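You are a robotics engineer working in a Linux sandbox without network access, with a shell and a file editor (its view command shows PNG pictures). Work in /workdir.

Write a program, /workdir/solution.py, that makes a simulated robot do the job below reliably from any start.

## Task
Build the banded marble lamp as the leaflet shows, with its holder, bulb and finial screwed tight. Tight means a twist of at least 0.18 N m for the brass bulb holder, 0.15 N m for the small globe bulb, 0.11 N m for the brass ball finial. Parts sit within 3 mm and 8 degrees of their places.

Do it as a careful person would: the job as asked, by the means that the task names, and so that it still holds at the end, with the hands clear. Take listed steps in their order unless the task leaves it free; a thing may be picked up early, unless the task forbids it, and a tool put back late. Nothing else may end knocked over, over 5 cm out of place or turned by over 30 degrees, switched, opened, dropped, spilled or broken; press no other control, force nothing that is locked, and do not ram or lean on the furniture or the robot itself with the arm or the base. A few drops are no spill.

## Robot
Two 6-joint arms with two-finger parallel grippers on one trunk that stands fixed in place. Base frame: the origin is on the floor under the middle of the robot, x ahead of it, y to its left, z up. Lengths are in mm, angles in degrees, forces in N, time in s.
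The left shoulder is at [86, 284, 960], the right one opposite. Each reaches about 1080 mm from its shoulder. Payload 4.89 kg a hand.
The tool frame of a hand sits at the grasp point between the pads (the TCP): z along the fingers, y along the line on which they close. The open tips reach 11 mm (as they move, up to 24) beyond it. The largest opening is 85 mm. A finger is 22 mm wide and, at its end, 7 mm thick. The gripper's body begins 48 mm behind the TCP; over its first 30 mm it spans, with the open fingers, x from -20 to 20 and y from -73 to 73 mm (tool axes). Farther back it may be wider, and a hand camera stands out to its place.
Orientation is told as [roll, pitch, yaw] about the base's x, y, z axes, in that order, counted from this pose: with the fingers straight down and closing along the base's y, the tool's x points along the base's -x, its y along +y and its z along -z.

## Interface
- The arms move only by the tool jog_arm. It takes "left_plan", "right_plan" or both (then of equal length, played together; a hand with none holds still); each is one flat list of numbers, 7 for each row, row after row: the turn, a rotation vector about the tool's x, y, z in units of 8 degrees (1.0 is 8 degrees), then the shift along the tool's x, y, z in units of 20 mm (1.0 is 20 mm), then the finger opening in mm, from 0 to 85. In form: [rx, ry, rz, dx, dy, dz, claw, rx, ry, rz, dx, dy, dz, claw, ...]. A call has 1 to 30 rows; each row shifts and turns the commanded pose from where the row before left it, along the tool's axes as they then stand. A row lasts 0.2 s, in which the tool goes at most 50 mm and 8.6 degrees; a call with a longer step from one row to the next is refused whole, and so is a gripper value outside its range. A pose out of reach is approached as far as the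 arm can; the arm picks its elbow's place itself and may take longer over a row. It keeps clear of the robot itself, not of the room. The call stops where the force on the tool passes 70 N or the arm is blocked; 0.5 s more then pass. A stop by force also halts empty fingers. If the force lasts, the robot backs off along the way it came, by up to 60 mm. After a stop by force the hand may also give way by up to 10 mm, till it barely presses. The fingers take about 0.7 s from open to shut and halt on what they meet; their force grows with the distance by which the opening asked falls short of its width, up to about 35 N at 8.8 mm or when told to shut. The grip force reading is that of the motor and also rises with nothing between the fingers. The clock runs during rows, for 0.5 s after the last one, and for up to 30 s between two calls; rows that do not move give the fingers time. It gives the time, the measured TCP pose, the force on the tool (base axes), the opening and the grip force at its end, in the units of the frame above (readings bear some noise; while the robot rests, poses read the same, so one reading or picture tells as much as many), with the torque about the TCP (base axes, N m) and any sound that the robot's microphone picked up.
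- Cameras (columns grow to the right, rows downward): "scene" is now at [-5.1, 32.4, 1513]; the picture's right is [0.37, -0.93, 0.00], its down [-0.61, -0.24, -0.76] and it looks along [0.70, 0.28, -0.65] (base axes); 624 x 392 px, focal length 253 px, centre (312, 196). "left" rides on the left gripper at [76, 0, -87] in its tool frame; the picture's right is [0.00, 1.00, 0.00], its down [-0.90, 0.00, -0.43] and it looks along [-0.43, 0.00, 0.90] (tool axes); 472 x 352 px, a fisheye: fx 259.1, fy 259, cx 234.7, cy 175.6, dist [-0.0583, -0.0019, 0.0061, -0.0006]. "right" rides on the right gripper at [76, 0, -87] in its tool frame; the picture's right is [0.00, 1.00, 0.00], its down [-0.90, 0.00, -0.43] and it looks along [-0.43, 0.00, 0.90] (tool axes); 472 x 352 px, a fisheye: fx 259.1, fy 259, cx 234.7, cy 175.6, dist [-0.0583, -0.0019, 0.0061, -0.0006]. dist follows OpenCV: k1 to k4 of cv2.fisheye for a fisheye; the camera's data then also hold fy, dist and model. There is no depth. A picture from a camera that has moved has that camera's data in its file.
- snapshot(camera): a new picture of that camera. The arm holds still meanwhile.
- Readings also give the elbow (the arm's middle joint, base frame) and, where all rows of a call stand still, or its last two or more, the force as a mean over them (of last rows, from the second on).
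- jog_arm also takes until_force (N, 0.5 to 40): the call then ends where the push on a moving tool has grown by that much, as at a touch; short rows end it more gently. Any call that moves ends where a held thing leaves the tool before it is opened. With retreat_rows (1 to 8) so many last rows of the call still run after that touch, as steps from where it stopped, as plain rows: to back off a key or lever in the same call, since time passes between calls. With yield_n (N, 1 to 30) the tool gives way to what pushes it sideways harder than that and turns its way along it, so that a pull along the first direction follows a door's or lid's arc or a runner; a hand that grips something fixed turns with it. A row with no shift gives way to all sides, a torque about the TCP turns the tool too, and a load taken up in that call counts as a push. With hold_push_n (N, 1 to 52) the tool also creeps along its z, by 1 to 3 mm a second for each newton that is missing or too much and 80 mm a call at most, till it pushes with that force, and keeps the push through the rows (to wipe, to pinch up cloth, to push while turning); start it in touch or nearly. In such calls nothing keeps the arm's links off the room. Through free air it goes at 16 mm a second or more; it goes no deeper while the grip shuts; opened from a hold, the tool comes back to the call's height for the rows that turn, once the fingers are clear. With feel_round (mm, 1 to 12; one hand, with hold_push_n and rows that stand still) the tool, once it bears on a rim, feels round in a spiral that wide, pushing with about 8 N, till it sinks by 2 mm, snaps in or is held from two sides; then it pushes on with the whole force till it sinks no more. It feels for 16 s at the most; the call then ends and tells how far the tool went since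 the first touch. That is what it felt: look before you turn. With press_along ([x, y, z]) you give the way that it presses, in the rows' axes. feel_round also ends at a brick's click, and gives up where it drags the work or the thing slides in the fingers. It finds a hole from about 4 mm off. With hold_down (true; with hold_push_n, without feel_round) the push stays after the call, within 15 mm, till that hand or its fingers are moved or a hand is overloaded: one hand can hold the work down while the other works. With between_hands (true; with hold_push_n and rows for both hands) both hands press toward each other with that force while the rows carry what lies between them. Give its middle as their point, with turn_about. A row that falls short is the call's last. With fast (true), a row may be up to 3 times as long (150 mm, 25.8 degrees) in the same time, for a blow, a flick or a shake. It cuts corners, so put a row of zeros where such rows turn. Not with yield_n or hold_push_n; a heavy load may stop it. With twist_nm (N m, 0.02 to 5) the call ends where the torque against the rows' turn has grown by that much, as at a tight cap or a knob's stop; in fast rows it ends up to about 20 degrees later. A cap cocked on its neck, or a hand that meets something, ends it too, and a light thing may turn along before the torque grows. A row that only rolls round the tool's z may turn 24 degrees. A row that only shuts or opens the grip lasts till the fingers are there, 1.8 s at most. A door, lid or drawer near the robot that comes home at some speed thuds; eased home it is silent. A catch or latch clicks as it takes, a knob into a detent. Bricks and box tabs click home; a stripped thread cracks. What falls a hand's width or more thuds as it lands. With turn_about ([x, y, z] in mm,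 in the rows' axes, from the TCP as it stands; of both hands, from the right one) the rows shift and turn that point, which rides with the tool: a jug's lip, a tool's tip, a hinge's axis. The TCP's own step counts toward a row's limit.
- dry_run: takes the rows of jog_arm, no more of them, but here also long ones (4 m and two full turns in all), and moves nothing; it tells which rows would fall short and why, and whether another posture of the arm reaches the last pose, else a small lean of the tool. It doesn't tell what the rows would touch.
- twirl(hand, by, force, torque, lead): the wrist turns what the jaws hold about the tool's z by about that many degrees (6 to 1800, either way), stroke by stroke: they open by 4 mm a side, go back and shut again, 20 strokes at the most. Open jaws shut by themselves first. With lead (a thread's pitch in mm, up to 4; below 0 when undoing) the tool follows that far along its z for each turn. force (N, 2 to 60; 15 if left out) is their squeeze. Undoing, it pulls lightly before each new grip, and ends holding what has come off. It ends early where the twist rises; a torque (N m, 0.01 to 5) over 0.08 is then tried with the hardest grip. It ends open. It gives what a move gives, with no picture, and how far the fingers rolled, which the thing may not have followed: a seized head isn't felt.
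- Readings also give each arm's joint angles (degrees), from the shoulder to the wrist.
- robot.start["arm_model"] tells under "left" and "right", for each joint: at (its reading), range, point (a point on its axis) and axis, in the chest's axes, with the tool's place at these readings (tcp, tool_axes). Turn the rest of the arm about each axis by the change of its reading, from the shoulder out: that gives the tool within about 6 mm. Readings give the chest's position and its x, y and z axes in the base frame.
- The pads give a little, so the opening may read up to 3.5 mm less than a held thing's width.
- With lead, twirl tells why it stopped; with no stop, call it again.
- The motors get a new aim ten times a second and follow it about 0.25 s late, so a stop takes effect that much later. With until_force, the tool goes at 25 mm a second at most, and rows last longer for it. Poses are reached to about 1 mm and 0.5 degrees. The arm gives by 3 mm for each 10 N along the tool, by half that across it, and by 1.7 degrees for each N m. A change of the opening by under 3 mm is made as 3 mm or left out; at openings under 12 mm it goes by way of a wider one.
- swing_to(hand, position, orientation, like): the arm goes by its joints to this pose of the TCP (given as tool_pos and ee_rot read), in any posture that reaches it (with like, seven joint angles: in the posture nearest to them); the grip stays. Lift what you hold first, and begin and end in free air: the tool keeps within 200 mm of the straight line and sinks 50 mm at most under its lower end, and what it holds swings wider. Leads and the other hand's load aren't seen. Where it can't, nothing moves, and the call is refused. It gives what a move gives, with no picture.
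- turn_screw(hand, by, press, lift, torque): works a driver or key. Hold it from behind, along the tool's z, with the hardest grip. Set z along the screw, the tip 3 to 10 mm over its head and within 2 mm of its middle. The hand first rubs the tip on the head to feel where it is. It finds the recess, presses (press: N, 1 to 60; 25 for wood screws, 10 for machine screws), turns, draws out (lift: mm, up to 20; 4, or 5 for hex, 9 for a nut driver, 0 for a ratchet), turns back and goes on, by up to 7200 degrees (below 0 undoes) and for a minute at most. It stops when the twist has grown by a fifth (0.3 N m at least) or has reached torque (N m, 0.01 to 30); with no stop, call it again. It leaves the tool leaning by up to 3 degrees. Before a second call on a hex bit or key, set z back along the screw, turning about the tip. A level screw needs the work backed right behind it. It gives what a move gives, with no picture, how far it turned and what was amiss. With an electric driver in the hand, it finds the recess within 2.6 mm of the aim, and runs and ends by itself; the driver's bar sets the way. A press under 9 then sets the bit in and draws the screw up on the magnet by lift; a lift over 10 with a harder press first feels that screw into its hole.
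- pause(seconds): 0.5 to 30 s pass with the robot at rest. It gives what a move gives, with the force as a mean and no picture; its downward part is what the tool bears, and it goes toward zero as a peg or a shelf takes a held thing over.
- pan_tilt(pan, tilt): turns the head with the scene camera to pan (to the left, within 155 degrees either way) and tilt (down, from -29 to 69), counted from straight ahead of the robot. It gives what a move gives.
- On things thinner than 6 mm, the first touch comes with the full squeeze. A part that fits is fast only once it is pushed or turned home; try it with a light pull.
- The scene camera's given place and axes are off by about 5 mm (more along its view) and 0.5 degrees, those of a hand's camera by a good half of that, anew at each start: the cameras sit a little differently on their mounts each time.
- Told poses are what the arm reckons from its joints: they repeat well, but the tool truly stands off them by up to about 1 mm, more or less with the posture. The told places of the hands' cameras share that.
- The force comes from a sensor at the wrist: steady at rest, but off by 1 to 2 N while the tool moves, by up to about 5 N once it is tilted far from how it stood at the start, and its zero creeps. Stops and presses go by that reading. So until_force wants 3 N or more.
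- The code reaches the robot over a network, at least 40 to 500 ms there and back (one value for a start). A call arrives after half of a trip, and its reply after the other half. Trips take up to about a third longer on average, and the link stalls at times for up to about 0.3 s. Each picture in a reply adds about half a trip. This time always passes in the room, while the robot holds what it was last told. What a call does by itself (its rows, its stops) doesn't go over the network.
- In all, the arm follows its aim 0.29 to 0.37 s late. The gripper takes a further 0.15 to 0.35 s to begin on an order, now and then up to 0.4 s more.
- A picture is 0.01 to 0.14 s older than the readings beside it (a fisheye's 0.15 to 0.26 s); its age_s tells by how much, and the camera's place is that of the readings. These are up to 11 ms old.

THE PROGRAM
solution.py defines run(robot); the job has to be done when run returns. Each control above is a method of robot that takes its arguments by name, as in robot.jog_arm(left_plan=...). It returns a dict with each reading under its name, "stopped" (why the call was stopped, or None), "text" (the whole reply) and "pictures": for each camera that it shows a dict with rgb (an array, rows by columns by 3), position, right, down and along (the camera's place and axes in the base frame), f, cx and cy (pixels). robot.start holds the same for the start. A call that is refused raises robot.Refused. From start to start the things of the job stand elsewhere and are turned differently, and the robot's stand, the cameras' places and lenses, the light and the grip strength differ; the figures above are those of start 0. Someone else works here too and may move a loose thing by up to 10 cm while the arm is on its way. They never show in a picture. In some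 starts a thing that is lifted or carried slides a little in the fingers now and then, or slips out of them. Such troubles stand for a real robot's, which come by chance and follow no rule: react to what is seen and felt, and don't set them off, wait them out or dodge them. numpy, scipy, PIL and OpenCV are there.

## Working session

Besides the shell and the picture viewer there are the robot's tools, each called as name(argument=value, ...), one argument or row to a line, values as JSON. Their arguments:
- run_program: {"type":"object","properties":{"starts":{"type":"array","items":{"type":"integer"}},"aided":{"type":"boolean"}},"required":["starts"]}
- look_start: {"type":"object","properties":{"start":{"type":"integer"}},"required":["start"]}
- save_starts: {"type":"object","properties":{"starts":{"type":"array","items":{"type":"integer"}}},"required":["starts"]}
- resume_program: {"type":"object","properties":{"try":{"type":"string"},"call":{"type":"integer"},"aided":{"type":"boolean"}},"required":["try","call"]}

Start 0 reads:
time_s: 0.0
left_tool_pos: [684.0, 401.3, 1075.1]
left_ee_rot: [0.0, 0.0, 0.0]
left_contact_force: [0.0, 0.0, 0.0]
left_torque: [0.0, 0.0, 0.0]
left_grip_width: 85.2
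left_gripper_force: 0.1
left_joint angles: [-10.7, 16.6, 0.0, 80.8, 97.3, 90.0, -10.7]
left_elbow: [181.0, 436.0, 1367.1]
right_tool_pos: [549.9, -108.8, 1048.7]
right_ee_rot: [0.0, 0.0, -0.1]
right_contact_force: [0.0, 0.0, 0.0]
right_torque: [0.0, 0.0, 0.0]
right_grip_width: 85.2
right_gripper_force: 0.0
right_joint angles: [19.1, 11.2, 0.0, 91.6, 102.8, 90.0, 19.1]
right_elbow: [135.4, -387.0, 1376.9]
chest position: [-0.1, 0.1, 959.8]
chest axes: [[1.0, -0.0004, 0.0], [0.0004, 1.0, 0.0], [0.0, 0.0, 1.0]]
head pan, tilt: [21.9, 40.7]
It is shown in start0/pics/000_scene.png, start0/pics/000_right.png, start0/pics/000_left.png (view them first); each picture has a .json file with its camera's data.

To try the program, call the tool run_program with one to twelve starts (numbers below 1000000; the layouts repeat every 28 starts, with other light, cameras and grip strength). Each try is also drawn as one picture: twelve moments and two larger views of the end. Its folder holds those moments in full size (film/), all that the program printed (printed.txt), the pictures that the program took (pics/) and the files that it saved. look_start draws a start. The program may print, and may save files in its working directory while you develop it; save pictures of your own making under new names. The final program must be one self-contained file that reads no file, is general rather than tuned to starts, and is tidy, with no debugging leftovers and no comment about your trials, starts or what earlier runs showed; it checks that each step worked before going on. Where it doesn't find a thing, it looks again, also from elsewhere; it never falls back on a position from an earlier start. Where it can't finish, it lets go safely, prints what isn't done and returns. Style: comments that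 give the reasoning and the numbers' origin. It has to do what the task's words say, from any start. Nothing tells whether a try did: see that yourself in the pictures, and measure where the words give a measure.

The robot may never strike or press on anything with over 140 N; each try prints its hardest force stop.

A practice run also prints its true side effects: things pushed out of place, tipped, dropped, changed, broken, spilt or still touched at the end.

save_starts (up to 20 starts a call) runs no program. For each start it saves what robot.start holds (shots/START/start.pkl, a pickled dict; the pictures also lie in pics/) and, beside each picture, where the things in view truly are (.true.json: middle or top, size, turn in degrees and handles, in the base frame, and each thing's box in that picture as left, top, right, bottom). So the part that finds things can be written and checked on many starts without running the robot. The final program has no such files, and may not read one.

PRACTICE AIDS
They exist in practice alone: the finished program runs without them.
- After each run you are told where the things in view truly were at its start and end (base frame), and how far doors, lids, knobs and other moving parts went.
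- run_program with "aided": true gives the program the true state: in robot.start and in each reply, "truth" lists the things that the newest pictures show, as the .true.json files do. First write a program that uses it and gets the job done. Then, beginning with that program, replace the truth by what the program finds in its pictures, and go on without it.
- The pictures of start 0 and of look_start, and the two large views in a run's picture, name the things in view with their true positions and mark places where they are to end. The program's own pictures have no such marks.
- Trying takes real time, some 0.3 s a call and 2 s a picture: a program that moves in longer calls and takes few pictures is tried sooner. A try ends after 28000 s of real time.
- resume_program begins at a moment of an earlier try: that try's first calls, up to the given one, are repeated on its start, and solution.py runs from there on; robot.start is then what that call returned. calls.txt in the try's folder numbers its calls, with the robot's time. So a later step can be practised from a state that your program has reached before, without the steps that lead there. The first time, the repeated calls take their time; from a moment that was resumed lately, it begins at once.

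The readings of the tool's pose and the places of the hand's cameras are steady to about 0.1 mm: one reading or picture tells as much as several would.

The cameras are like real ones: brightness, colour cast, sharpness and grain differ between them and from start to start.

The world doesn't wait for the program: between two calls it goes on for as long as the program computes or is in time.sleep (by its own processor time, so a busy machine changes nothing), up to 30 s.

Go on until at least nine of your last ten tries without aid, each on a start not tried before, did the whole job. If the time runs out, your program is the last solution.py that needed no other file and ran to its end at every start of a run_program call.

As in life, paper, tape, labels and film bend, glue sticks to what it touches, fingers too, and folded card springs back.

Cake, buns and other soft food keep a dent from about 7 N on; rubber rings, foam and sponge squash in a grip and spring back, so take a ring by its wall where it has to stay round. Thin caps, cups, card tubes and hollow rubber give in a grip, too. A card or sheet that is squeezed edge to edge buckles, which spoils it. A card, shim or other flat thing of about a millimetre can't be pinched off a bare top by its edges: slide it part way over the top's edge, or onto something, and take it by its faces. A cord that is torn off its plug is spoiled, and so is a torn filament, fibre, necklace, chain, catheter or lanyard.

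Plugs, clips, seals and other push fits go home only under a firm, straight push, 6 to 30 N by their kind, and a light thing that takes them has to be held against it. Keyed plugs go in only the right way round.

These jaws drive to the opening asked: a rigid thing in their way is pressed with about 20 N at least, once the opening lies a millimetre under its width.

```bash
cd /workdir; ls -laR . | head -60; cat start0/pics/*.json; nproc; free -g; python3 -V; pip list 2>/dev/null
```

```text
.:
total 16
drwxr-xr-x  4 agent agent 4096 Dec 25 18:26 .
drwxr-xr-x 22 root  root  4096 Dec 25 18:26 ..
drwxr-xr-x  2 agent agent 4096 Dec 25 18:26 pics
drwxr-xr-x  3 agent agent 4096 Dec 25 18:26 start0

./pics:
total 8
drwxr-xr-x 2 agent agent 4096 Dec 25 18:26 .
drwxr-xr-x 4 agent agent 4096 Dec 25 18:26 ..

./start0:
total 12
drwxr-xr-x 3 agent agent 4096 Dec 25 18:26 .
drwxr-xr-x 4 agent agent 4096 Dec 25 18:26 ..
drwxr-xr-x 2 agent agent 4096 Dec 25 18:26 pics

./start0/pics:
total 796
drwxr-xr-x 2 agent agent   4096 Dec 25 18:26 .
drwxr-xr-x 3 agent agent   4096 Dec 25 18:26 ..
-rw-r--r-- 1 agent agent    269 Jan  1  1970 000_left.json
-rw-r--r-- 1 agent agent 239225 Jan  1  1970 000_left.png
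-rw-r--r-- 1 agent agent    272 Jan  1  1970 000_right.json
-rw-r--r-- 1 agent agent 215934 Jan  1  1970 000_right.png
-rw-r--r-- 1 agent agent    192 Jan  1  1970 000_scene.json
-rw-r--r-- 1 agent agent 333918 Jan  1  1970 000_scene.png
{"position": [607.8, 401.4, 1162.1], "right": [0.0001, 1.0, 0.0008], "down": [0.9033, -0.0004, 0.429], "along": [0.429, 0.0008, -0.9033], "f": 259.1, "cx": 234.7, "cy": 175.6, "fy": 259.0, "dist": [-0.0583, -0.0019, 0.0061, -0.0006], "model": "fisheye", "age_s": 0.195}{"position": [474.2, -108.9, 1135.1], "right": [0.0006, 1.0, 0.0015], "down": [0.9025, -0.0013, 0.4307], "along": [0.4307, 0.0011, -0.9025], "f": 259.1, "cx": 234.7, "cy": 175.6, "fy": 259.0, "dist": [-0.0583, -0.0019, 0.0061, -0.0006], "model": "fisheye", "age_s": 0.196}{"position": [-5.1, 32.4, 1513.0], "right": [0.3719, -0.9283, 0.0], "down": [-0.6051, -0.2424, -0.7584], "along": [0.704, 0.282, -0.6518], "f": 252.8, "cx": 312.0, "cy": 196.0, "age_s": 0.107}2
               total        used        free      shared  buff/cache   available
Mem:               3           0           3           0           0           3
Swap:              0           0           0
Python 3.13.15
```

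View /workdir/start0/pics/000_scene.png

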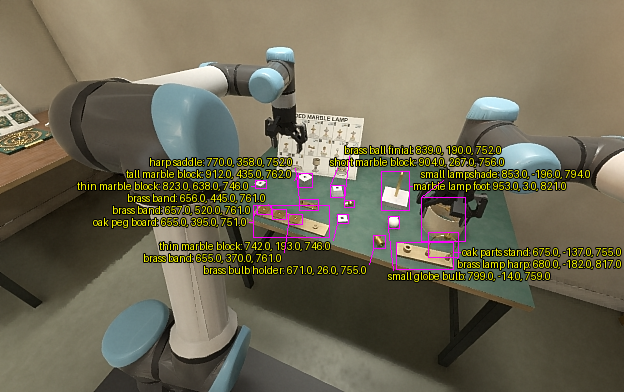

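View /workdir/start0/pics/000_right.png

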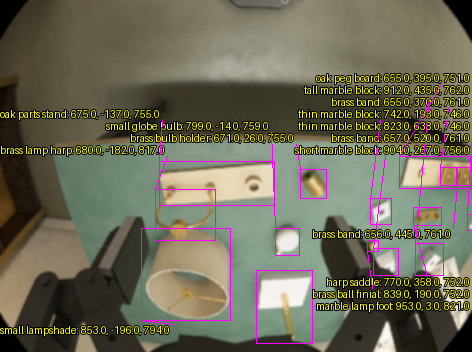

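View /workdir/start0/pics/000_left.png

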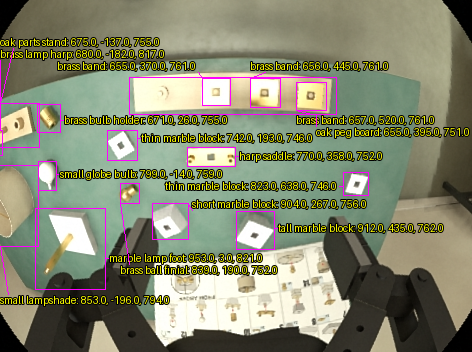

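save_starts(
  starts=[0,1,2,3,4,5,6,7,8,9,10,11,12,13,14,15,16,17,18,19],
)

```text
shots/0: start.pkl, pics/000_scene.true.json, pics/000_right.true.json, pics/000_left.true.json
shots/1: start.pkl, pics/000_scene.true.json, pics/000_right.true.json, pics/000_left.true.json
shots/2: start.pkl, pics/000_scene.true.json, pics/000_right.true.json, pics/000_left.true.json
shots/3: start.pkl, pics/000_scene.true.json, pics/000_right.true.json, pics/000_left.true.json
shots/4: start.pkl, pics/000_scene.true.json, pics/000_right.true.json, pics/000_left.true.json
shots/5: start.pkl, pics/000_scene.true.json, pics/000_right.true.json, pics/000_left.true.json
shots/6: start.pkl, pics/000_scene.true.json, pics/000_right.true.json, pics/000_left.true.json
shots/7: start.pkl, pics/000_scene.true.json, pics/000_right.true.json, pics/000_left.true.json
shots/8: start.pkl, pics/000_scene.true.json, pics/000_right.true.json, pics/000_left.true.json
shots/9: start.pkl, pics/000_scene.true.json, pics/000_right.true.json, pics/000_left.true.json
shots/10: start.pkl, pics/000_scene.true.json, pics/000_right.true.json, pics/000_left.true.json
shots/11: start.pkl, pics/000_scene.true.json, pics/000_right.true.json, pics/000_left.true.json
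shots/12: start.pkl, pics/000_scene.true.json, pics/000_right.true.json, pics/000_left.true.json
shots/13: start.pkl, pics/000_scene.true.json, pics/000_right.true.json, pics/000_left.true.json
shots/14: start.pkl, pics/000_scene.true.json, pics/000_right.true.json, pics/000_left.true.json
shots/15: start.pkl, pics/000_scene.true.json, pics/000_right.true.json, pics/000_left.true.json
shots/16: start.pkl, pics/000_scene.true.json, pics/000_right.true.json, pics/000_left.true.json
shots/17: start.pkl, pics/000_scene.true.json, pics/000_right.true.json, pics/000_left.true.json
shots/18: start.pkl, pics/000_scene.true.json, pics/000_right.true.json, pics/000_left.true.json
shots/19: start.pkl, pics/000_scene.true.json, pics/000_right.true.json, pics/000_left.true.json
```

look_start(
  start=1,
)

```text
time_s: 0.0
left_tool_pos: [580.1, 380.3, 1002.0]
left_ee_rot: [0.0, 0.0, -0.1]
left_contact_force: [0.0, 0.0, 0.0]
left_torque: [0.0, 0.0, 0.0]
left_grip_width: 85.1
left_gripper_force: 0.1
left_joint angles: [-10.6, 5.0, 0.0, 105.8, 110.8, 90.0, -10.6]
left_elbow: [97.9, 420.0, 1383.1]
right_tool_pos: [633.9, -184.6, 1035.6]
right_ee_rot: [0.0, 0.0, 0.0]
right_contact_force: [0.0, 0.0, 0.0]
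right_torque: [0.0, 0.0, 0.0]
right_grip_width: 85.1
right_gripper_force: 0.1
right_joint angles: [9.9, 17.0, 0.0, 86.1, 103.0, 90.0, 9.9]
right_elbow: [181.1, -391.9, 1366.0]
chest position: [0.0, -0.2, 960.0]
chest axes: [[1.0, -0.0004, 0.0], [0.0004, 1.0, 0.0], [0.0, 0.0, 1.0]]
head pan, tilt: [7.8, 42.8]
pictures: runs/002_start1/pics/000_scene.png, runs/002_start1/pics/000_right.png, runs/002_start1/pics/000_left.png
```

```bash
cd /workdir; ls -R shots/0 runs; cat shots/0/pics/000_scene.true.json; python3 -c "
import pickle
d=pickle.load(open('shots/0/start.pkl','rb'))
for k,v in d.items():
    if k=='pictures':
        for c,p in v.items(): print(c,{a:(b if a!='rgb' else b.shape) for a,b in p.items()})
    else: print(k,repr(v))
"; python3 -c "
import numpy,scipy,cv2,PIL;print(numpy.__version__,scipy.__version__,cv2.__version__,PIL.__version__)"; python3 -c "import matplotlib"; python3 -c "import torch"; python3 -c "import sklearn"; which gcc g++ cc
```

```text
runs:
002_start1

runs/002_start1:
pics

runs/002_start1/pics:
000_left.json
000_left.png
000_right.json
000_right.png
000_scene.json
000_scene.png

shots/0:
pics
start.pkl

shots/0/pics:
000_left.json
000_left.png
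000_left.true.json
000_right.json
000_right.png
000_right.true.json
000_scene.json
000_scene.png
000_scene.true.json
{"time_s": 0.0, "things": [{"name": "marble lamp foot", "centre": [953.0, 3.0, 821.0], "size": [110.0, 110.0, 163.0], "yaw": -90.0, "tilt": 0, "foot_top_z": [740.0, 903.0], "box": [381, 171, 409, 210]}, {"name": "short marble block", "centre": [904.0, 267.0, 756.0], "size": [56.0, 56.0, 32.0], "yaw": -154.0, "tilt": 0, "foot_top_z": [740.0, 772.0], "box": [330, 185, 344, 197]}, {"name": "brass band", "centre": [657.0, 520.0, 761.0], "size": [43.0, 43.0, 6.0], "yaw": -91.0, "tilt": 0, "foot_top_z": [758.0, 764.0], "box": [257, 205, 271, 214]}, {"name": "thin marble block", "centre": [823.0, 638.0, 746.0], "size": [40.0, 40.0, 12.0], "yaw": -10.0, "tilt": 0, "foot_top_z": [740.0, 752.0], "box": [255, 180, 266, 188]}, {"name": "brass band", "centre": [656.0, 445.0, 761.0], "size": [43.0, 43.0, 6.0], "yaw": -91.0, "tilt": 0, "foot_top_z": [758.0, 764.0], "box": [272, 209, 286, 219]}, {"name": "thin marble block", "centre": [742.0, 193.0, 746.0], "size": [40.0, 40.0, 12.0], "yaw": 26.0, "tilt": 0, "foot_top_z": [740.0, 752.0], "box": [337, 214, 348, 223]}, {"name": "brass band", "centre": [655.0, 370.0, 761.0], "size": [43.0, 43.0, 6.0], "yaw": -91.0, "tilt": 0, "foot_top_z": [758.0, 764.0], "box": [288, 214, 302, 224]}, {"name": "tall marble block", "centre": [912.0, 435.0, 762.0], "size": [52.0, 52.0, 44.0], "yaw": 153.0, "tilt": 0, "foot_top_z": [740.0, 784.0], "box": [298, 173, 312, 187]}, {"name": "harp saddle", "centre": [770.0, 358.0, 752.0], "size": [82.0, 32.0, 24.0], "yaw": 90.0, "tilt": 0, "foot_top_z": [740.0, 764.0], "box": [299, 199, 318, 210]}, {"name": "brass lamp harp", "centre": [680.0, -182.0, 817.0], "size": [88.0, 22.0, 130.0], "yaw": -85.0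, "tilt": 1, "foot_top_z": [752.0, 882.0], "box": [428, 232, 458, 257]}, {"name": "small lampshade", "centre": [853.0, -196.0, 794.0], "size": [150.0, 150.0, 108.0], "yaw": 110.0, "tilt": 0, "foot_top_z": [740.0, 848.0], "box": [421, 197, 465, 241]}, {"name": "brass bulb holder", "centre": [671.0, 26.0, 755.0], "size": [30.0, 30.0, 40.0], "yaw": 39.0, "tilt": 90, "foot_top_z": [740.0, 770.0], "box": [373, 235, 385, 248]}, {"name": "small globe bulb", "centre": [799.0, -14.0, 759.0], "size": [45.0, 45.0, 72.0], "yaw": -83.0, "tilt": 78, "foot_top_z": [722.0, 795.0], "box": [388, 216, 399, 228]}, {"name": "brass ball finial", "centre": [839.0, 190.0, 752.0], "size": [27.0, 27.0, 40.0], "yaw": 123.0, "tilt": 83, "foot_top_z": [737.0, 768.0], "box": [344, 200, 354, 207]}, {"name": "oak parts stand", "centre": [675.0, -137.0, 755.0], "size": [190.0, 60.0, 30.0], "yaw": -85.0, "tilt": 0, "foot_top_z": [740.0, 770.0], "box": [396, 242, 453, 269]}, {"name": "oak peg board", "centre": [655.0, 395.0, 751.0], "size": [330.0, 60.0, 23.0], "yaw": -91.0, "tilt": 0, "foot_top_z": [740.0, 763.0], "box": [253, 205, 329, 237]}]}stopped None
text 'time_s: 0.0\nleft_tool_pos: [684.0, 401.3, 1075.1]\nleft_ee_rot: [0.0, 0.0, 0.0]\nleft_contact_force: [0.0, 0.0, 0.0]\nleft_torque: [0.0, 0.0, 0.0]\nleft_grip_width: 85.2\nleft_gripper_force: 0.1\nleft_joint angles: [-10.7, 16.6, 0.0, 80.8, 97.3, 90.0, -10.7]\nleft_elbow: [181.0, 436.0, 1367.1]\nright_tool_pos: [549.9, -108.8, 1048.7]\nright_ee_rot: [0.0, 0.0, -0.1]\nright_contact_force: [0.0, 0.0, 0.0]\nright_torque: [0.0, 0.0, 0.0]\nright_grip_width: 85.2\nright_gripper_force: 0.0\nright_joint angles: [19.1, 11.2, 0.0, 91.6, 102.8, 90.0, 19.1]\nright_elbow: [135.4, -387.0, 1376.9]\nchest position: [-0.1, 0.1, 959.8]\nchest axes: [[1.0, -0.0004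, 0.0], [0.0004, 1.0, 0.0], [0.0, 0.0, 1.0]]\nhead pan, tilt: [21.9, 40.7]'
time_s 0.0
left_tool_pos [684.0, 401.3, 1075.1]
left_ee_rot [0.0, 0.0, 0.0]
left_contact_force [0.0, 0.0, 0.0]
left_torque [0.0, 0.0, 0.0]
left_grip_width 85.2
left_gripper_force 0.1
left_joint angles [-10.7, 16.6, 0.0, 80.8, 97.3, 90.0, -10.7]
left_elbow [181.0, 436.0, 1367.1]
right_tool_pos [549.9, -108.8, 1048.7]
right_ee_rot [0.0, 0.0, -0.1]
right_contact_force [0.0, 0.0, 0.0]
right_torque [0.0, 0.0, 0.0]
right_grip_width 85.2
right_gripper_force 0.0
right_joint angles [19.1, 11.2, 0.0, 91.6, 102.8, 90.0, 19.1]
right_elbow [135.4, -387.0, 1376.9]
chest position [-0.1, 0.1, 959.8]
chest axes [[1.0, -0.0004, 0.0], [0.0004, 1.0, 0.0], [0.0, 0.0, 1.0]]
head pan, tilt [21.9, 40.7]
scene {'position': array([  -5.1,   32.4, 1513. ]), 'right': array([ 0.3719, -0.9283,  0.    ]), 'down': array([-0.6051, -0.2424, -0.7584]), 'along': array([ 0.704 ,  0.282 , -0.6518]), 'f': 252.8, 'cx': 312.0, 'cy': 196.0, 'age_s': 0.107, 'rgb': (392, 624, 3)}
right {'position': array([ 474.2, -108.9, 1135.1]), 'right': array([6.0e-04, 1.0e+00, 1.5e-03]), 'down': array([ 0.9025, -0.0013,  0.4307]), 'along': array([ 0.4307,  0.0011, -0.9025]), 'f': 259.1, 'cx': 234.7, 'cy': 175.6, 'fy': 259.0, 'dist': array([-0.0583, -0.0019,  0.0061, -0.0006]), 'model': 'fisheye', 'age_s': 0.196, 'rgb': (352, 472, 3)}
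left {'position': array([ 607.8,  401.4, 1162.1]), 'right': array([1.e-04, 1.e+00, 8.e-04]), 'down': array([ 9.033e-01, -4.000e-04,  4.290e-01]), 'along': array([ 4.290e-01,  8.000e-04, -9.033e-01]), 'f': 259.1, 'cx': 234.7, 'cy': 175.6, 'fy': 259.0, 'dist': array([-0.0583, -0.0019,  0.0061, -0.0006]), 'model': 'fisheye', 'age_s': 0.195, 'rgb': (352, 472, 3)}
arm_model {'left': {'at': [-10.71, 16.57, 0.0, 80.76, 97.3, 90.02, -10.71], 'range': [[-170.0, 170.0], [-95.0, 112.0], [0.0, 0.0], [2.0, 164.0], [-66.0, 273.0], [-170.0, 170.0], [-175.0, 175.0]], 'point': [[60.0, 420.0, 0.0], [85.6, 284.4, 0.0], [85.6, 284.4, 0.0], [180.4, 435.6, 407.4], [562.4, 507.9, 357.4], [586.0, 383.1, 357.4], [684.2, 401.7, 257.3]], 'axis': [[0.0, 0.0, -1.0], [-0.1858, 0.9826, 0.0], [0.0, 0.0, 0.0], [-0.1858, 0.9826, 0.0], [0.1858, -0.9826, 0.0], [0.9826, 0.1858, -0.0006], [0.0006, -0.0002, 1.0]], 'slides': [False, False, False, False, False, False, False], 'tcp': [684.1, 401.7, 115.3], 'tool_axes': [[-1.0, 0.0001, 0.0006], [0.0001, 1.0, 0.0002], [-0.0006, 0.0002, -1.0]]}, 'right': {'at': [19.09, 11.15, 0.0, 91.56, 102.76, 89.97, 19.12], 'range': [[-170.0, 170.0], [-95.0, 112.0], [0.0, 0.0], [2.0, 164.0], [-66.0, 273.0], [-170.0, 170.0], [-175.0, 175.0]], 'point': [[60.0, -420.0, 0.0], [14.9, -289.6, 0.0], [14.9, -289.6, 0.0], [135.4, -386.5, 417.0], [496.8, -261.5, 330.7], [455.2, -141.5, 330.7], [549.8, -108.7, 230.8]], 'axis': [[0.0, 0.0, 1.0], [-0.327, 0.945, 0.0], [0.0, 0.0, 0.0], [-0.327, 0.945, 0.0], [0.327, -0.945, 0.0], [-0.945, -0.327, -0.0009], [0.0006, 0.0008, -1.0]], 'slides': [False, False, False, False, False, False, False], 'tcp': [549.9, -108.6, 88.8], 'tool_axes': [[-1.0, 0.0006, -0.0006], [0.0006, 1.0, 0.0008], [0.0006, 0.0008, -1.0]]}}
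2.3.5 1.16.1 4.12.0 12.3.0Traceback (most recent call last):
  File "<string>", line 1, in <module>
    import matplotlib
ModuleNotFoundError: No module named 'matplotlib'
Traceback (most recent call last):
  File "<string>", line 1, in <module>
    import torch
ModuleNotFoundError: No module named 'torch'
Traceback (most recent call last):
  File "<string>", line 1, in <module>
    import sklearn
ModuleNotFoundError: No module named 'sklearn'
which: no gcc in (/usr/local/sbin:/usr/local/bin:/usr/sbin:/usr/bin:/sbin:/bin)
which: no g++ in (/usr/local/sbin:/usr/local/bin:/usr/sbin:/usr/bin:/sbin:/bin)
which: no cc in (/usr/local/sbin:/usr/local/bin:/usr/sbin:/usr/bin:/sbin:/bin)
```

View /workdir/runs/002_start1/pics/000_scene.png

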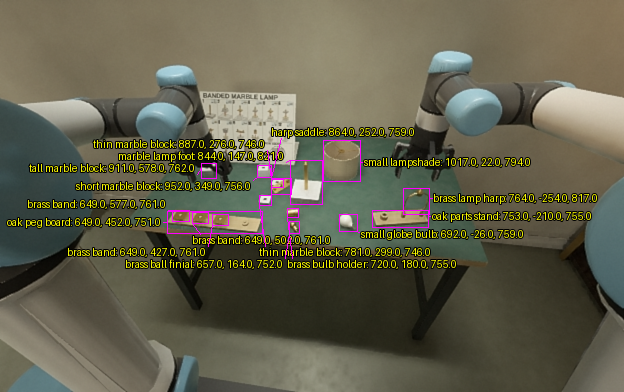

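save_starts(
  starts=[20,21,22,23,24,25,26,27],
)

```text
shots/20: start.pkl, pics/000_scene.true.json, pics/000_right.true.json, pics/000_left.true.json
shots/21: start.pkl, pics/000_scene.true.json, pics/000_right.true.json, pics/000_left.true.json
shots/22: start.pkl, pics/000_scene.true.json, pics/000_right.true.json, pics/000_left.true.json
shots/23: start.pkl, pics/000_scene.true.json, pics/000_right.true.json, pics/000_left.true.json
shots/24: start.pkl, pics/000_scene.true.json, pics/000_right.true.json, pics/000_left.true.json
shots/25: start.pkl, pics/000_scene.true.json, pics/000_right.true.json, pics/000_left.true.json
shots/26: start.pkl, pics/000_scene.true.json, pics/000_right.true.json, pics/000_left.true.json
shots/27: start.pkl, pics/000_scene.true.json, pics/000_right.true.json, pics/000_left.true.json
```

```bash
cd /workdir; cat > tl.py <<'E'
import json,sys
for s in range(28):
    T={}
    seen=[]
    for c in ('scene','left','right'):
        for t in json.load(open(f'shots/{s}/pics/000_{c}.true.json'))['things']:
            k=(t['name'],tuple(t['centre']))
            if k not in T: T[k]=t
    print('==',s,len(T))
    print('; '.join(f"{t['name'].replace('marble ','').replace('brass ','').replace('small ','')} {[int(v) for v in t['centre']]} y{int(t['yaw'])} t{t['tilt']}" for k,t in sorted(T.items())))
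E
python3 tl.py | head -30; python3 - <<'E'
import json,collections
S=collections.defaultdict(set)
for s in range(28):
    for c in ('scene','left','right'):
        for t in json.load(open(f'/workdir/shots/{s}/pics/000_{c}.true.json'))['things']:
            S[t['name']].add((tuple(t['size']),t['tilt'],t['centre'][2]))
for k,v in S.items(): print(k,sorted(v))
E
```

```text
== 0 16
ball finial [839, 190, 752] y123 t83; band [655, 370, 761] y-91 t0; band [656, 445, 761] y-91 t0; band [657, 520, 761] y-91 t0; bulb holder [671, 26, 755] y39 t90; lamp harp [680, -182, 817] y-85 t1; harp saddle [770, 358, 752] y90 t0; lamp foot [953, 3, 821] y-90 t0; oak parts stand [675, -137, 755] y-85 t0; oak peg board [655, 395, 751] y-91 t0; short block [904, 267, 756] y-154 t0; globe bulb [799, -14, 759] y-83 t78; lampshade [853, -196, 794] y110 t0; tall block [912, 435, 762] y153 t0; thin block [742, 193, 746] y26 t0; thin block [823, 638, 746] y-10 t0
== 1 16
ball finial [657, 164, 752] y-141 t83; band [649, 427, 761] y-90 t0; band [649, 502, 761] y-90 t0; band [649, 577, 761] y-90 t0; bulb holder [720, 180, 755] y-73 t90; lamp harp [764, -254, 817] y-77 t1; harp saddle [864, 252, 759] y141 t32; lamp foot [844, 147, 821] y-90 t0; oak parts stand [753, -210, 755] y-77 t0; oak peg board [649, 452, 751] y-90 t0; short block [952, 349, 756] y-82 t0; globe bulb [692, -26, 759] y154 t78; lampshade [1017, 22, 794] y68 t0; tall block [911, 578, 762] y12 t0; thin block [781, 299, 746] y-179 t0; thin block [887, 276, 746] y-96 t0
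== 2 16
ball finial [948, 85, 752] y-103 t83; band [701, 543, 761] y-88 t0; band [704, 468, 761] y-88 t0; band [707, 393, 761] y-88 t0; bulb holder [767, -63, 755] y175 t90; lamp harp [810, -239, 817] y-90 t1; harp saddle [916, 505, 752] y-93 t0; lamp foot [876, 189, 821] y89 t0; oak parts stand [809, -194, 755] y-90 t0; oak peg board [706, 418, 751] y-88 t0; short block [810, 312, 756] y10 t0; globe bulb [718, 101, 759] y63 t78; lampshade [978, -125, 794] y-98 t0; tall block [801, 529, 762] y-63 t0; thin block [726, 638, 746] y-74 t0; thin block [858, 619, 746] y13 t0
== 3 16
ball finial [875, -159, 752] y70 t83; band [713, 594, 761] y-86 t0; band [719, 519, 761] y-86 t0; band [724, 444, 761] y-86 t0; bulb holder [718, 132, 755] y110 t90; lamp harp [740, -286, 817] y-92 t1; harp saddle [829, 428, 764] y-33 t0; lamp foot [859, 161, 821] y-88 t0; oak parts stand [740, -241, 755] y-92 t0; oak peg board [722, 469, 751] y-86 t0; short block [952, 434, 756] y-80 t0; globe bulb [703, -127, 759] y-84 t78; lampshade [884, -19, 794] y-58 t0; tall block [911, 312, 762] y131 t0; thin block [820, 423, 746] y-95 t0; thin block [831, 567, 746] y108 t0
== 4 16
ball finial [719, 243, 752] y159 t83; band [653, 668, 761] y-83 t0; band [662, 594, 761] y-83 t0; band [671, 519, 761] y-83 t0; bulb holder [696, 322, 755] y-123 t90; lamp harp [719, -166, 817] y-68 t1; harp saddle [839, 699, 764] y88 t0; lamp foot [891, 230, 821] y2 t0; oak parts stand [701, -125, 755] y-68 t0; oak peg board [668, 544, 751] y-83 t0; short block [790, 538, 756] y176 t0; globe bulb [744, 146, 759] y92 t78; lampshade [979, -6, 794] y-11 t0; tall block [767, 449, 762] y-15 t0; thin block [856, 693, 746] y-121 t0; thin block [868, 335, 746] y-173 t0
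== 5 16
ball finial [782, -265, 752] y175 t83; band [664, 476, 761] y-87 t0; band [668, 401, 761] y-87 t0; band [671, 326, 761] y-87 t0; bulb holder [748, -24, 755] y-80 t90; lamp harp [656, -262, 817] y-89 t1; harp saddle [687, 195, 762] y146 t0; lamp foot [858, 110, 821] y-58 t0; oak parts stand [654, -217, 755] y-89 t0; oak peg board [670, 351, 751] y-87 t0; short block [785, 271, 756] y-14 t0; globe bulb [747, 80, 759] y12 t78; lampshade [933, -115, 794] y-37 t0; tall block [843, 654, 762] y-155 t0; thin block [764, 505, 746] y-157 t0; thin block [811, 419, 746] y-79 t0
== 6 16
ball finial [761, -189, 752] y160 t83; band [664, 541, 761] y-88 t0; band [666, 466, 761] y-88 t0; band [668, 391, 761] y-88 t0; bulb holder [650, 188, 755] y177 t90; lamp harp [649, -140, 817] y-93 t1; harp saddle [874, 534, 764] y-14 t0; lamp foot [793, 155, 821] y-165 t0; oak parts stand [650, -95, 755] y-93 t0; oak peg board [667, 416, 751] y-88 t0; short block [861, 281, 756] y53 t0; globe bulb [892, 121, 759] y-103 t78; lampshade [876, -46, 794] y149 t0; tall block [849, 685, 762] y-67 t0; thin block [751, 403, 746] y95 t0; thin block [884, 548, 746] y-82 t0
== 7 16
ball finial [699, 68, 752] y-48 t81; band [733, 516, 761] y-79 t0; band [747, 442, 761] y-79 t0; band [761, 368, 761] y-79 t0; bulb holder [790, 27, 755] y28 t90; lamp harp [775, -272, 817] y-84 t1; harp saddle [708, 148, 752] y-51 t0; lamp foot [993, 126, 821] y38 t0; oak parts stand [769, -227, 755] y-84 t0; oak peg board [756, 393, 751] y-79 t0; short block [963, 282, 756] y11 t0; globe bulb [819, 178, 759] y75 t78; lampshade [930, -139, 794] y164 t0; tall block [930, 427, 762] y122 t0; thin block [789, 629, 746] y60 t0; thin block [951, 553, 746] y-98 t0
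== 8 16
ball finial [673, -6, 752] y162 t83; band [724, 547, 761] y-88 t0; band [727, 472, 761] y-88 t0; band [730, 398, 761] y-88 t0; bulb holder [759, 71, 755] y-102 t90; lamp harp [673, -220, 817] y-80 t1; harp saddle [788, 299, 757] y-99 t15; lamp foot [899, 103, 821] y-81 t0; oak parts stand [665, -175, 755] y-80 t0; oak peg board [729, 422, 751] y-88 t0; short block [868, 385, 756] y86 t0; globe bulb [766, -190, 759] y-69 t78; lampshade [973, -85, 794] y103 t0; tall block [678, 115, 762] y-84 t0; thin block [771, 194, 746] y154 t0; thin block [881, 283, 746] y-141 t0
== 9 16
ball finial [795, 97, 752] y126 t83; band [712, 390, 761] y-91 t0; band [714, 465, 761] y-91 t0; band [715, 540, 761] y-91 t0; bulb holder [937, -21, 755] y-29 t90; lamp harp [726, -246, 817] y-80 t1; harp saddle [912, 479, 752] y14 t0; lamp foot [903, 103, 821] y89 t0; oak parts stand [718, -202, 755] y-80 t0; oak peg board [713, 415, 751] y-91 t0; short block [919, 348, 756] y-83 t0; globe bulb [761, 20, 759] y50 t78; lampshade [894, -208, 794] y81 t0; tall block [939, 245, 762] y132 t0; thin block [874, 423, 746] y-89 t0; thin block [881, 634, 746] y-152 t0
== 10 16
ball finial [888, 115, 752] y139 t83; band [661, 433, 761] y-93 t0; band [664, 508, 761] y-93 t0; band [668, 583, 761] y-93 t0; bulb holder [812, 90, 755] y-66 t90; lamp harp [710, -156, 817] y-96 t1; harp saddle [819, 665, 752] y68 t0; lamp foot [794, 318, 821] y99 t0; oak parts stand [714, -111, 755] y-96 t0; oak peg board [662, 458, 751] y-93 t0; short block [873, 442, 756] y126 t0; globe bulb [644, 43, 759] y-7 t78; lampshade [1044, 5, 794] y-19 t0; tall block [789, 207, 762] y107 t0; thin block [769, 430, 746] y-92 t0; thin block [885, 654, 746] y-176 t0
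== 11 16
ball finial [821, -29, 752] y7 t83; band [758, 398, 761] y-94 t0; band [764, 472, 761] y-94 t0; band [770, 547, 761] y-94 t0; bulb holder [716, 114, 755] y99 t90; lamp harp [724, -105, 817] y-86 t1; harp saddle [742, 217, 757] y-130 t7; lamp foot [882, 152, 821] y-159 t0; oak parts stand [720, -61, 755] y-86 t0; oak peg board [760, 422, 751] y-94 t0; short block [875, 436, 756] y-99 t0; globe bulb [859, -176, 759] y76 t78; lampshade [950, -45, 794] y-90 t0; tall block [876, 307, 762] y-39 t0; thin block [742, 650, 746] y45 t0; thin block [936, 545, 746] y-134 t0
== 12 16
ball finial [789, 201, 752] y-141 t83; band [706, 348, 761] y-93 t0; band [710, 423, 761] y-93 t0; band [714, 497, 761] y-93 t0; bulb holder [864, -55, 755] y167 t90; lamp harp [737, -166, 817] y-85 t1; harp saddle [893, 218, 752] y1 t0; lamp foot [957, 39, 821] y-175 t0; oak parts stand [732, -122, 755] y-85 t0; oak peg board [707, 373, 751] y-93 t0; short block [848, 110, 756] y-92 t0; globe bulb [677, -46, 761] y133 t85; lampshade [917, -205, 794] y-99 t0; tall block [1002, 303, 762] y88 t0; thin block [846, 466, 746] y-95 t0; thin block [901, 336, 746] y4 t0
== 13 16
ball finial [784, 4, 752] y-84 t83; band [663, 440, 761] y-93 t0; band [667, 515, 761] y-93 t0; band [671, 590, 761] y-93 t0; bulb holder [787, 263, 755] y173 t90; lamp harp [684, -141, 817] y-85 t1; harp saddle [662, 158, 752] y-145 t0; lamp foot [831, 162, 821] y-11 t0; oak parts stand [678, -97, 755] y-85 t0; oak peg board [664, 465, 751] y-93 t0; short block [803, 336, 756] y150 t0; globe bulb [690, 13, 767] y72 t114; lampshade [817, -140, 794] y7 t0; tall block [903, 369, 762] y25 t0; thin block [750, 709, 746] y-37 t0; thin block [765, 449, 746] y128 t0
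== 14 16
ball finial [813, 176, 752] y130 t83; band [672, 606, 761] y-82 t0; band [683, 532, 761] y-82 t0; band [694, 458, 761] y-82 t0; bulb holder [794, 99, 755] y-103 t90; lamp harp [678, -183, 817] y-90 t1; harp saddle [700, 294, 752] y-11 t0; lamp foot [956, 81, 821] y-45 t0; oak parts stand [677, -138, 755] y-90 t0; oak peg board [690, 482, 751] y-82 t0; short block [828, 305, 756] y-120 t0; globe bulb [625, -239, 759] y-122 t78; lampshade [870, -202, 794] y148 t0; tall block [850, 436, 762] y-80 t0; thin block [714, 217, 746] y-30 t0; thin block [839, 638, 746] y14 t0
marble lamp foot [((110.0, 110.0, 163.0), 0, 821.0)]
short marble block [((56.0, 56.0, 32.0), 0, 756.0)]
brass band [((43.0, 43.0, 6.0), 0, 761.0)]
thin marble block [((40.0, 40.0, 12.0), 0, 746.0)]
tall marble block [((52.0, 52.0, 44.0), 0, 762.0)]
harp saddle [((82.0, 32.0, 24.0), 0, 752.0), ((82.0, 32.0, 24.0), 0, 762.0), ((82.0, 32.0, 24.0), 0, 764.0), ((82.0, 32.0, 24.0), 7, 757.0), ((82.0, 32.0, 24.0), 12, 757.0), ((82.0, 32.0, 24.0), 14, 758.0), ((82.0, 32.0, 24.0), 15, 757.0), ((82.0, 32.0, 24.0), 23, 757.0), ((82.0, 32.0, 24.0), 32, 759.0)]
brass lamp harp [((88.0, 22.0, 130.0), 1, 817.0)]
small lampshade [((150.0, 150.0, 108.0), 0, 794.0)]
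brass bulb holder [((30.0, 30.0, 40.0), 90, 755.0)]
small globe bulb [((45.0, 45.0, 72.0), 76, 758.0), ((45.0, 45.0, 72.0), 78, 758.0), ((45.0, 45.0, 72.0), 78, 759.0), ((45.0, 45.0, 72.0), 85, 761.0), ((45.0, 45.0, 72.0), 95, 764.0), ((45.0, 45.0, 72.0), 114, 767.0)]
brass ball finial [((27.0, 27.0, 40.0), 81, 752.0), ((27.0, 27.0, 40.0), 83, 752.0)]
oak parts stand [((190.0, 60.0, 30.0), 0, 755.0)]
oak peg board [((330.0, 60.0, 23.0), 0, 751.0)]
```

```bash
cd /workdir; python3 tl.py | tail -26; python3 - <<'E'
import cv2,numpy as np
ims=[cv2.imread(f'/workdir/shots/{s}/pics/000_scene.png') for s in range(9)]
cv2.imwrite('/tmp/m.png',np.vstack([np.hstack(ims[i*3:i*3+3]) for i in range(3)]))
E
```

```text
== 15 16
ball finial [613, -161, 752] y128 t83; band [685, 402, 761] y-90 t0; band [685, 477, 761] y-90 t0; band [685, 552, 761] y-90 t0; bulb holder [843, 192, 755] y163 t90; lamp harp [683, -161, 817] y-90 t1; harp saddle [787, 667, 752] y-157 t0; lamp foot [952, 119, 821] y-73 t0; oak parts stand [682, -116, 755] y-90 t0; oak peg board [685, 427, 751] y-90 t0; short block [768, 374, 756] y10 t0; globe bulb [642, 153, 759] y-90 t78; lampshade [824, -103, 794] y-170 t0; tall block [828, 550, 762] y-52 t0; thin block [848, 301, 746] y-81 t0; thin block [941, 283, 746] y-33 t0
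== 16 16
ball finial [912, 25, 752] y159 t83; band [726, 599, 761] y-87 t0; band [729, 524, 761] y-87 t0; band [733, 449, 761] y-87 t0; bulb holder [799, -237, 755] y-179 t90; lamp harp [705, -212, 817] y-97 t1; harp saddle [697, 327, 757] y-87 t23; lamp foot [706, 72, 821] y90 t0; oak parts stand [710, -167, 755] y-97 t0; oak peg board [732, 474, 751] y-87 t0; short block [847, 402, 756] y9 t0; globe bulb [820, 58, 759] y156 t78; lampshade [934, -171, 794] y167 t0; tall block [868, 149, 762] y70 t0; thin block [785, 238, 746] y-144 t0; thin block [932, 309, 746] y47 t0
== 17 16
ball finial [766, 188, 752] y66 t83; band [734, 597, 761] y-89 t0; band [736, 522, 761] y-89 t0; band [738, 447, 761] y-89 t0; bulb holder [757, 46, 755] y-151 t90; lamp harp [662, -212, 817] y-95 t1; harp saddle [675, 94, 752] y-131 t0; lamp foot [869, 80, 821] y-88 t0; oak parts stand [665, -167, 755] y-95 t0; oak peg board [737, 472, 751] y-89 t0; short block [871, 346, 756] y127 t0; globe bulb [794, -278, 759] y65 t78; lampshade [958, -95, 794] y-17 t0; tall block [697, 230, 762] y-16 t0; thin block [852, 576, 746] y87 t0; thin block [901, 244, 746] y-95 t0
== 18 16
ball finial [750, 131, 752] y118 t83; band [712, 530, 761] y-83 t0; band [722, 456, 761] y-83 t0; band [732, 381, 761] y-83 t0; bulb holder [921, 222, 755] y1 t90; lamp harp [810, -272, 817] y-81 t1; harp saddle [862, 529, 764] y118 t0; lamp foot [890, 104, 821] y-24 t0; oak parts stand [802, -228, 755] y-81 t0; oak peg board [729, 406, 751] y-83 t0; short block [724, 39, 756] y-45 t0; globe bulb [834, -61, 758] y118 t78; lampshade [995, -73, 794] y-100 t0; tall block [888, 280, 762] y88 t0; thin block [874, 542, 746] y-52 t0; thin block [880, 361, 746] y22 t0
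== 19 16
ball finial [783, -9, 752] y120 t83; band [707, 571, 761] y-85 t0; band [714, 496, 761] y-85 t0; band [720, 421, 761] y-85 t0; bulb holder [793, 100, 755] y117 t90; lamp harp [719, -256, 817] y-85 t1; harp saddle [695, 655, 757] y68 t12; lamp foot [932, 32, 821] y-132 t0; oak parts stand [714, -211, 755] y-85 t0; oak peg board [718, 446, 751] y-85 t0; short block [771, 223, 756] y-141 t0; globe bulb [658, -48, 759] y-177 t78; lampshade [920, -232, 794] y-15 t0; tall block [892, 609, 762] y-25 t0; thin block [805, 417, 746] y16 t0; thin block [885, 367, 746] y98 t0
== 20 16
ball finial [868, 66, 752] y-171 t83; band [746, 497, 761] y-98 t0; band [756, 571, 761] y-98 t0; band [767, 645, 761] y-98 t0; bulb holder [926, 290, 755] y-97 t90; lamp harp [725, -156, 817] y-104 t1; harp saddle [889, 495, 752] y-139 t0; lamp foot [867, 172, 821] y175 t0; oak parts stand [734, -112, 755] y-104 t0; oak peg board [750, 522, 751] y-98 t0; short block [719, 269, 756] y-134 t0; globe bulb [734, 63, 759] y164 t78; lampshade [1016, -108, 794] y-152 t0; tall block [854, 607, 762] y84 t0; thin block [855, 280, 746] y169 t0; thin block [886, 688, 746] y79 t0
== 21 16
ball finial [921, 228, 752] y-45 t83; band [671, 589, 761] y-89 t0; band [672, 514, 761] y-89 t0; band [673, 439, 761] y-89 t0; bulb holder [788, 158, 755] y-9 t90; lamp harp [656, -128, 817] y-93 t1; harp saddle [763, 565, 752] y42 t0; lamp foot [784, 250, 821] y88 t0; oak parts stand [658, -83, 755] y-93 t0; oak peg board [673, 464, 751] y-89 t0; short block [848, 361, 756] y169 t0; globe bulb [880, 100, 759] y-168 t78; lampshade [863, -112, 794] y-151 t0; tall block [662, 115, 762] y160 t0; thin block [719, 725, 746] y154 t0; thin block [847, 469, 746] y-3 t0
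== 22 16
ball finial [751, 250, 752] y62 t83; band [668, 540, 761] y-88 t0; band [671, 465, 761] y-88 t0; band [674, 390, 761] y-88 t0; bulb holder [843, 260, 755] y152 t90; lamp harp [660, -256, 817] y-99 t1; harp saddle [820, 394, 752] y-33 t0; lamp foot [877, 135, 821] y6 t0; oak parts stand [666, -211, 755] y-99 t0; oak peg board [673, 415, 751] y-88 t0; short block [927, 6, 756] y-122 t0; globe bulb [648, 139, 759] y148 t78; lampshade [924, -243, 794] y150 t0; tall block [716, 665, 762] y-49 t0; thin block [762, 502, 746] y-135 t0; thin block [946, 532, 746] y43 t0
== 23 16
ball finial [1029, 141, 752] y54 t83; band [702, 583, 761] y-89 t0; band [703, 508, 761] y-89 t0; band [704, 433, 761] y-89 t0; bulb holder [749, 191, 755] y167 t90; lamp harp [755, -107, 817] y-117 t1; harp saddle [662, 260, 752] y-70 t0; lamp foot [878, 119, 821] y-4 t0; oak parts stand [775, -67, 755] y-117 t0; oak peg board [704, 458, 751] y-89 t0; short block [992, 283, 756] y167 t0; globe bulb [744, 113, 759] y166 t78; lampshade [1019, -68, 794] y34 t0; tall block [883, 314, 762] y17 t0; thin block [882, 469, 746] y-48 t0; thin block [884, 231, 746] y134 t0
== 24 16
ball finial [1013, 107, 752] y153 t83; band [787, 466, 761] y-91 t0; band [788, 541, 761] y-91 t0; band [789, 616, 761] y-91 t0; bulb holder [773, 286, 755] y-147 t90; lamp harp [744, -50, 817] y-93 t1; harp saddle [910, 706, 752] y-16 t0; lamp foot [933, 248, 821] y13 t0; oak parts stand [745, -5, 755] y-93 t0; oak peg board [787, 491, 751] y-91 t0; short block [750, 212, 756] y-103 t0; globe bulb [853, 193, 758] y100 t76; lampshade [884, -57, 794] y-178 t0; tall block [916, 450, 762] y-142 t0; thin block [863, 369, 746] y-21 t0; thin block [884, 580, 746] y-147 t0
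== 25 16
ball finial [791, -298, 752] y-15 t83; band [667, 442, 761] y-90 t0; band [667, 517, 761] y-90 t0; band [668, 592, 761] y-90 t0; bulb holder [851, 369, 755] y-122 t90; lamp harp [655, -124, 817] y-90 t1; harp saddle [673, 284, 758] y-16 t14; lamp foot [809, 141, 821] y93 t0; oak parts stand [654, -79, 755] y-90 t0; oak peg board [667, 467, 751] y-90 t0; short block [815, 265, 756] y168 t0; globe bulb [675, 25, 764] y35 t95; lampshade [951, -103, 794] y136 t0; tall block [762, 667, 762] y-98 t0; thin block [841, 472, 746] y-54 t0; thin block [842, 753, 746] y174 t0
== 26 16
ball finial [759, 311, 752] y25 t83; band [652, 570, 761] y-87 t0; band [655, 495, 761] y-87 t0; band [659, 420, 761] y-87 t0; bulb holder [760, -8, 755] y-161 t90; lamp harp [675, -207, 817] y-92 t1; harp saddle [918, 156, 752] y-161 t0; lamp foot [750, 174, 821] y153 t0; oak parts stand [675, -162, 755] y-92 t0; oak peg board [658, 445, 751] y-87 t0; short block [917, 367, 756] y80 t0; globe bulb [874, -32, 759] y22 t78; lampshade [824, -163, 794] y89 t0; tall block [910, 514, 762] y-156 t0; thin block [728, 701, 746] y122 t0; thin block [826, 464, 746] y-127 t0
== 27 16
ball finial [772, -10, 752] y-11 t83; band [675, 556, 761] y-85 t0; band [682, 482, 761] y-85 t0; band [688, 407, 761] y-85 t0; bulb holder [865, -124, 755] y-47 t90; lamp harp [665, -225, 817] y-109 t1; harp saddle [690, 282, 762] y-6 t0; lamp foot [846, 239, 821] y135 t0; oak parts stand [678, -182, 755] y-109 t0; oak peg board [686, 432, 751] y-85 t0; short block [676, 201, 756] y33 t0; globe bulb [742, 96, 759] y124 t78; lampshade [920, 44, 794] y4 t0; tall block [884, 418, 762] y-92 t0; thin block [809, 528, 746] y168 t0; thin block [918, 519, 746] y-85 t0
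```

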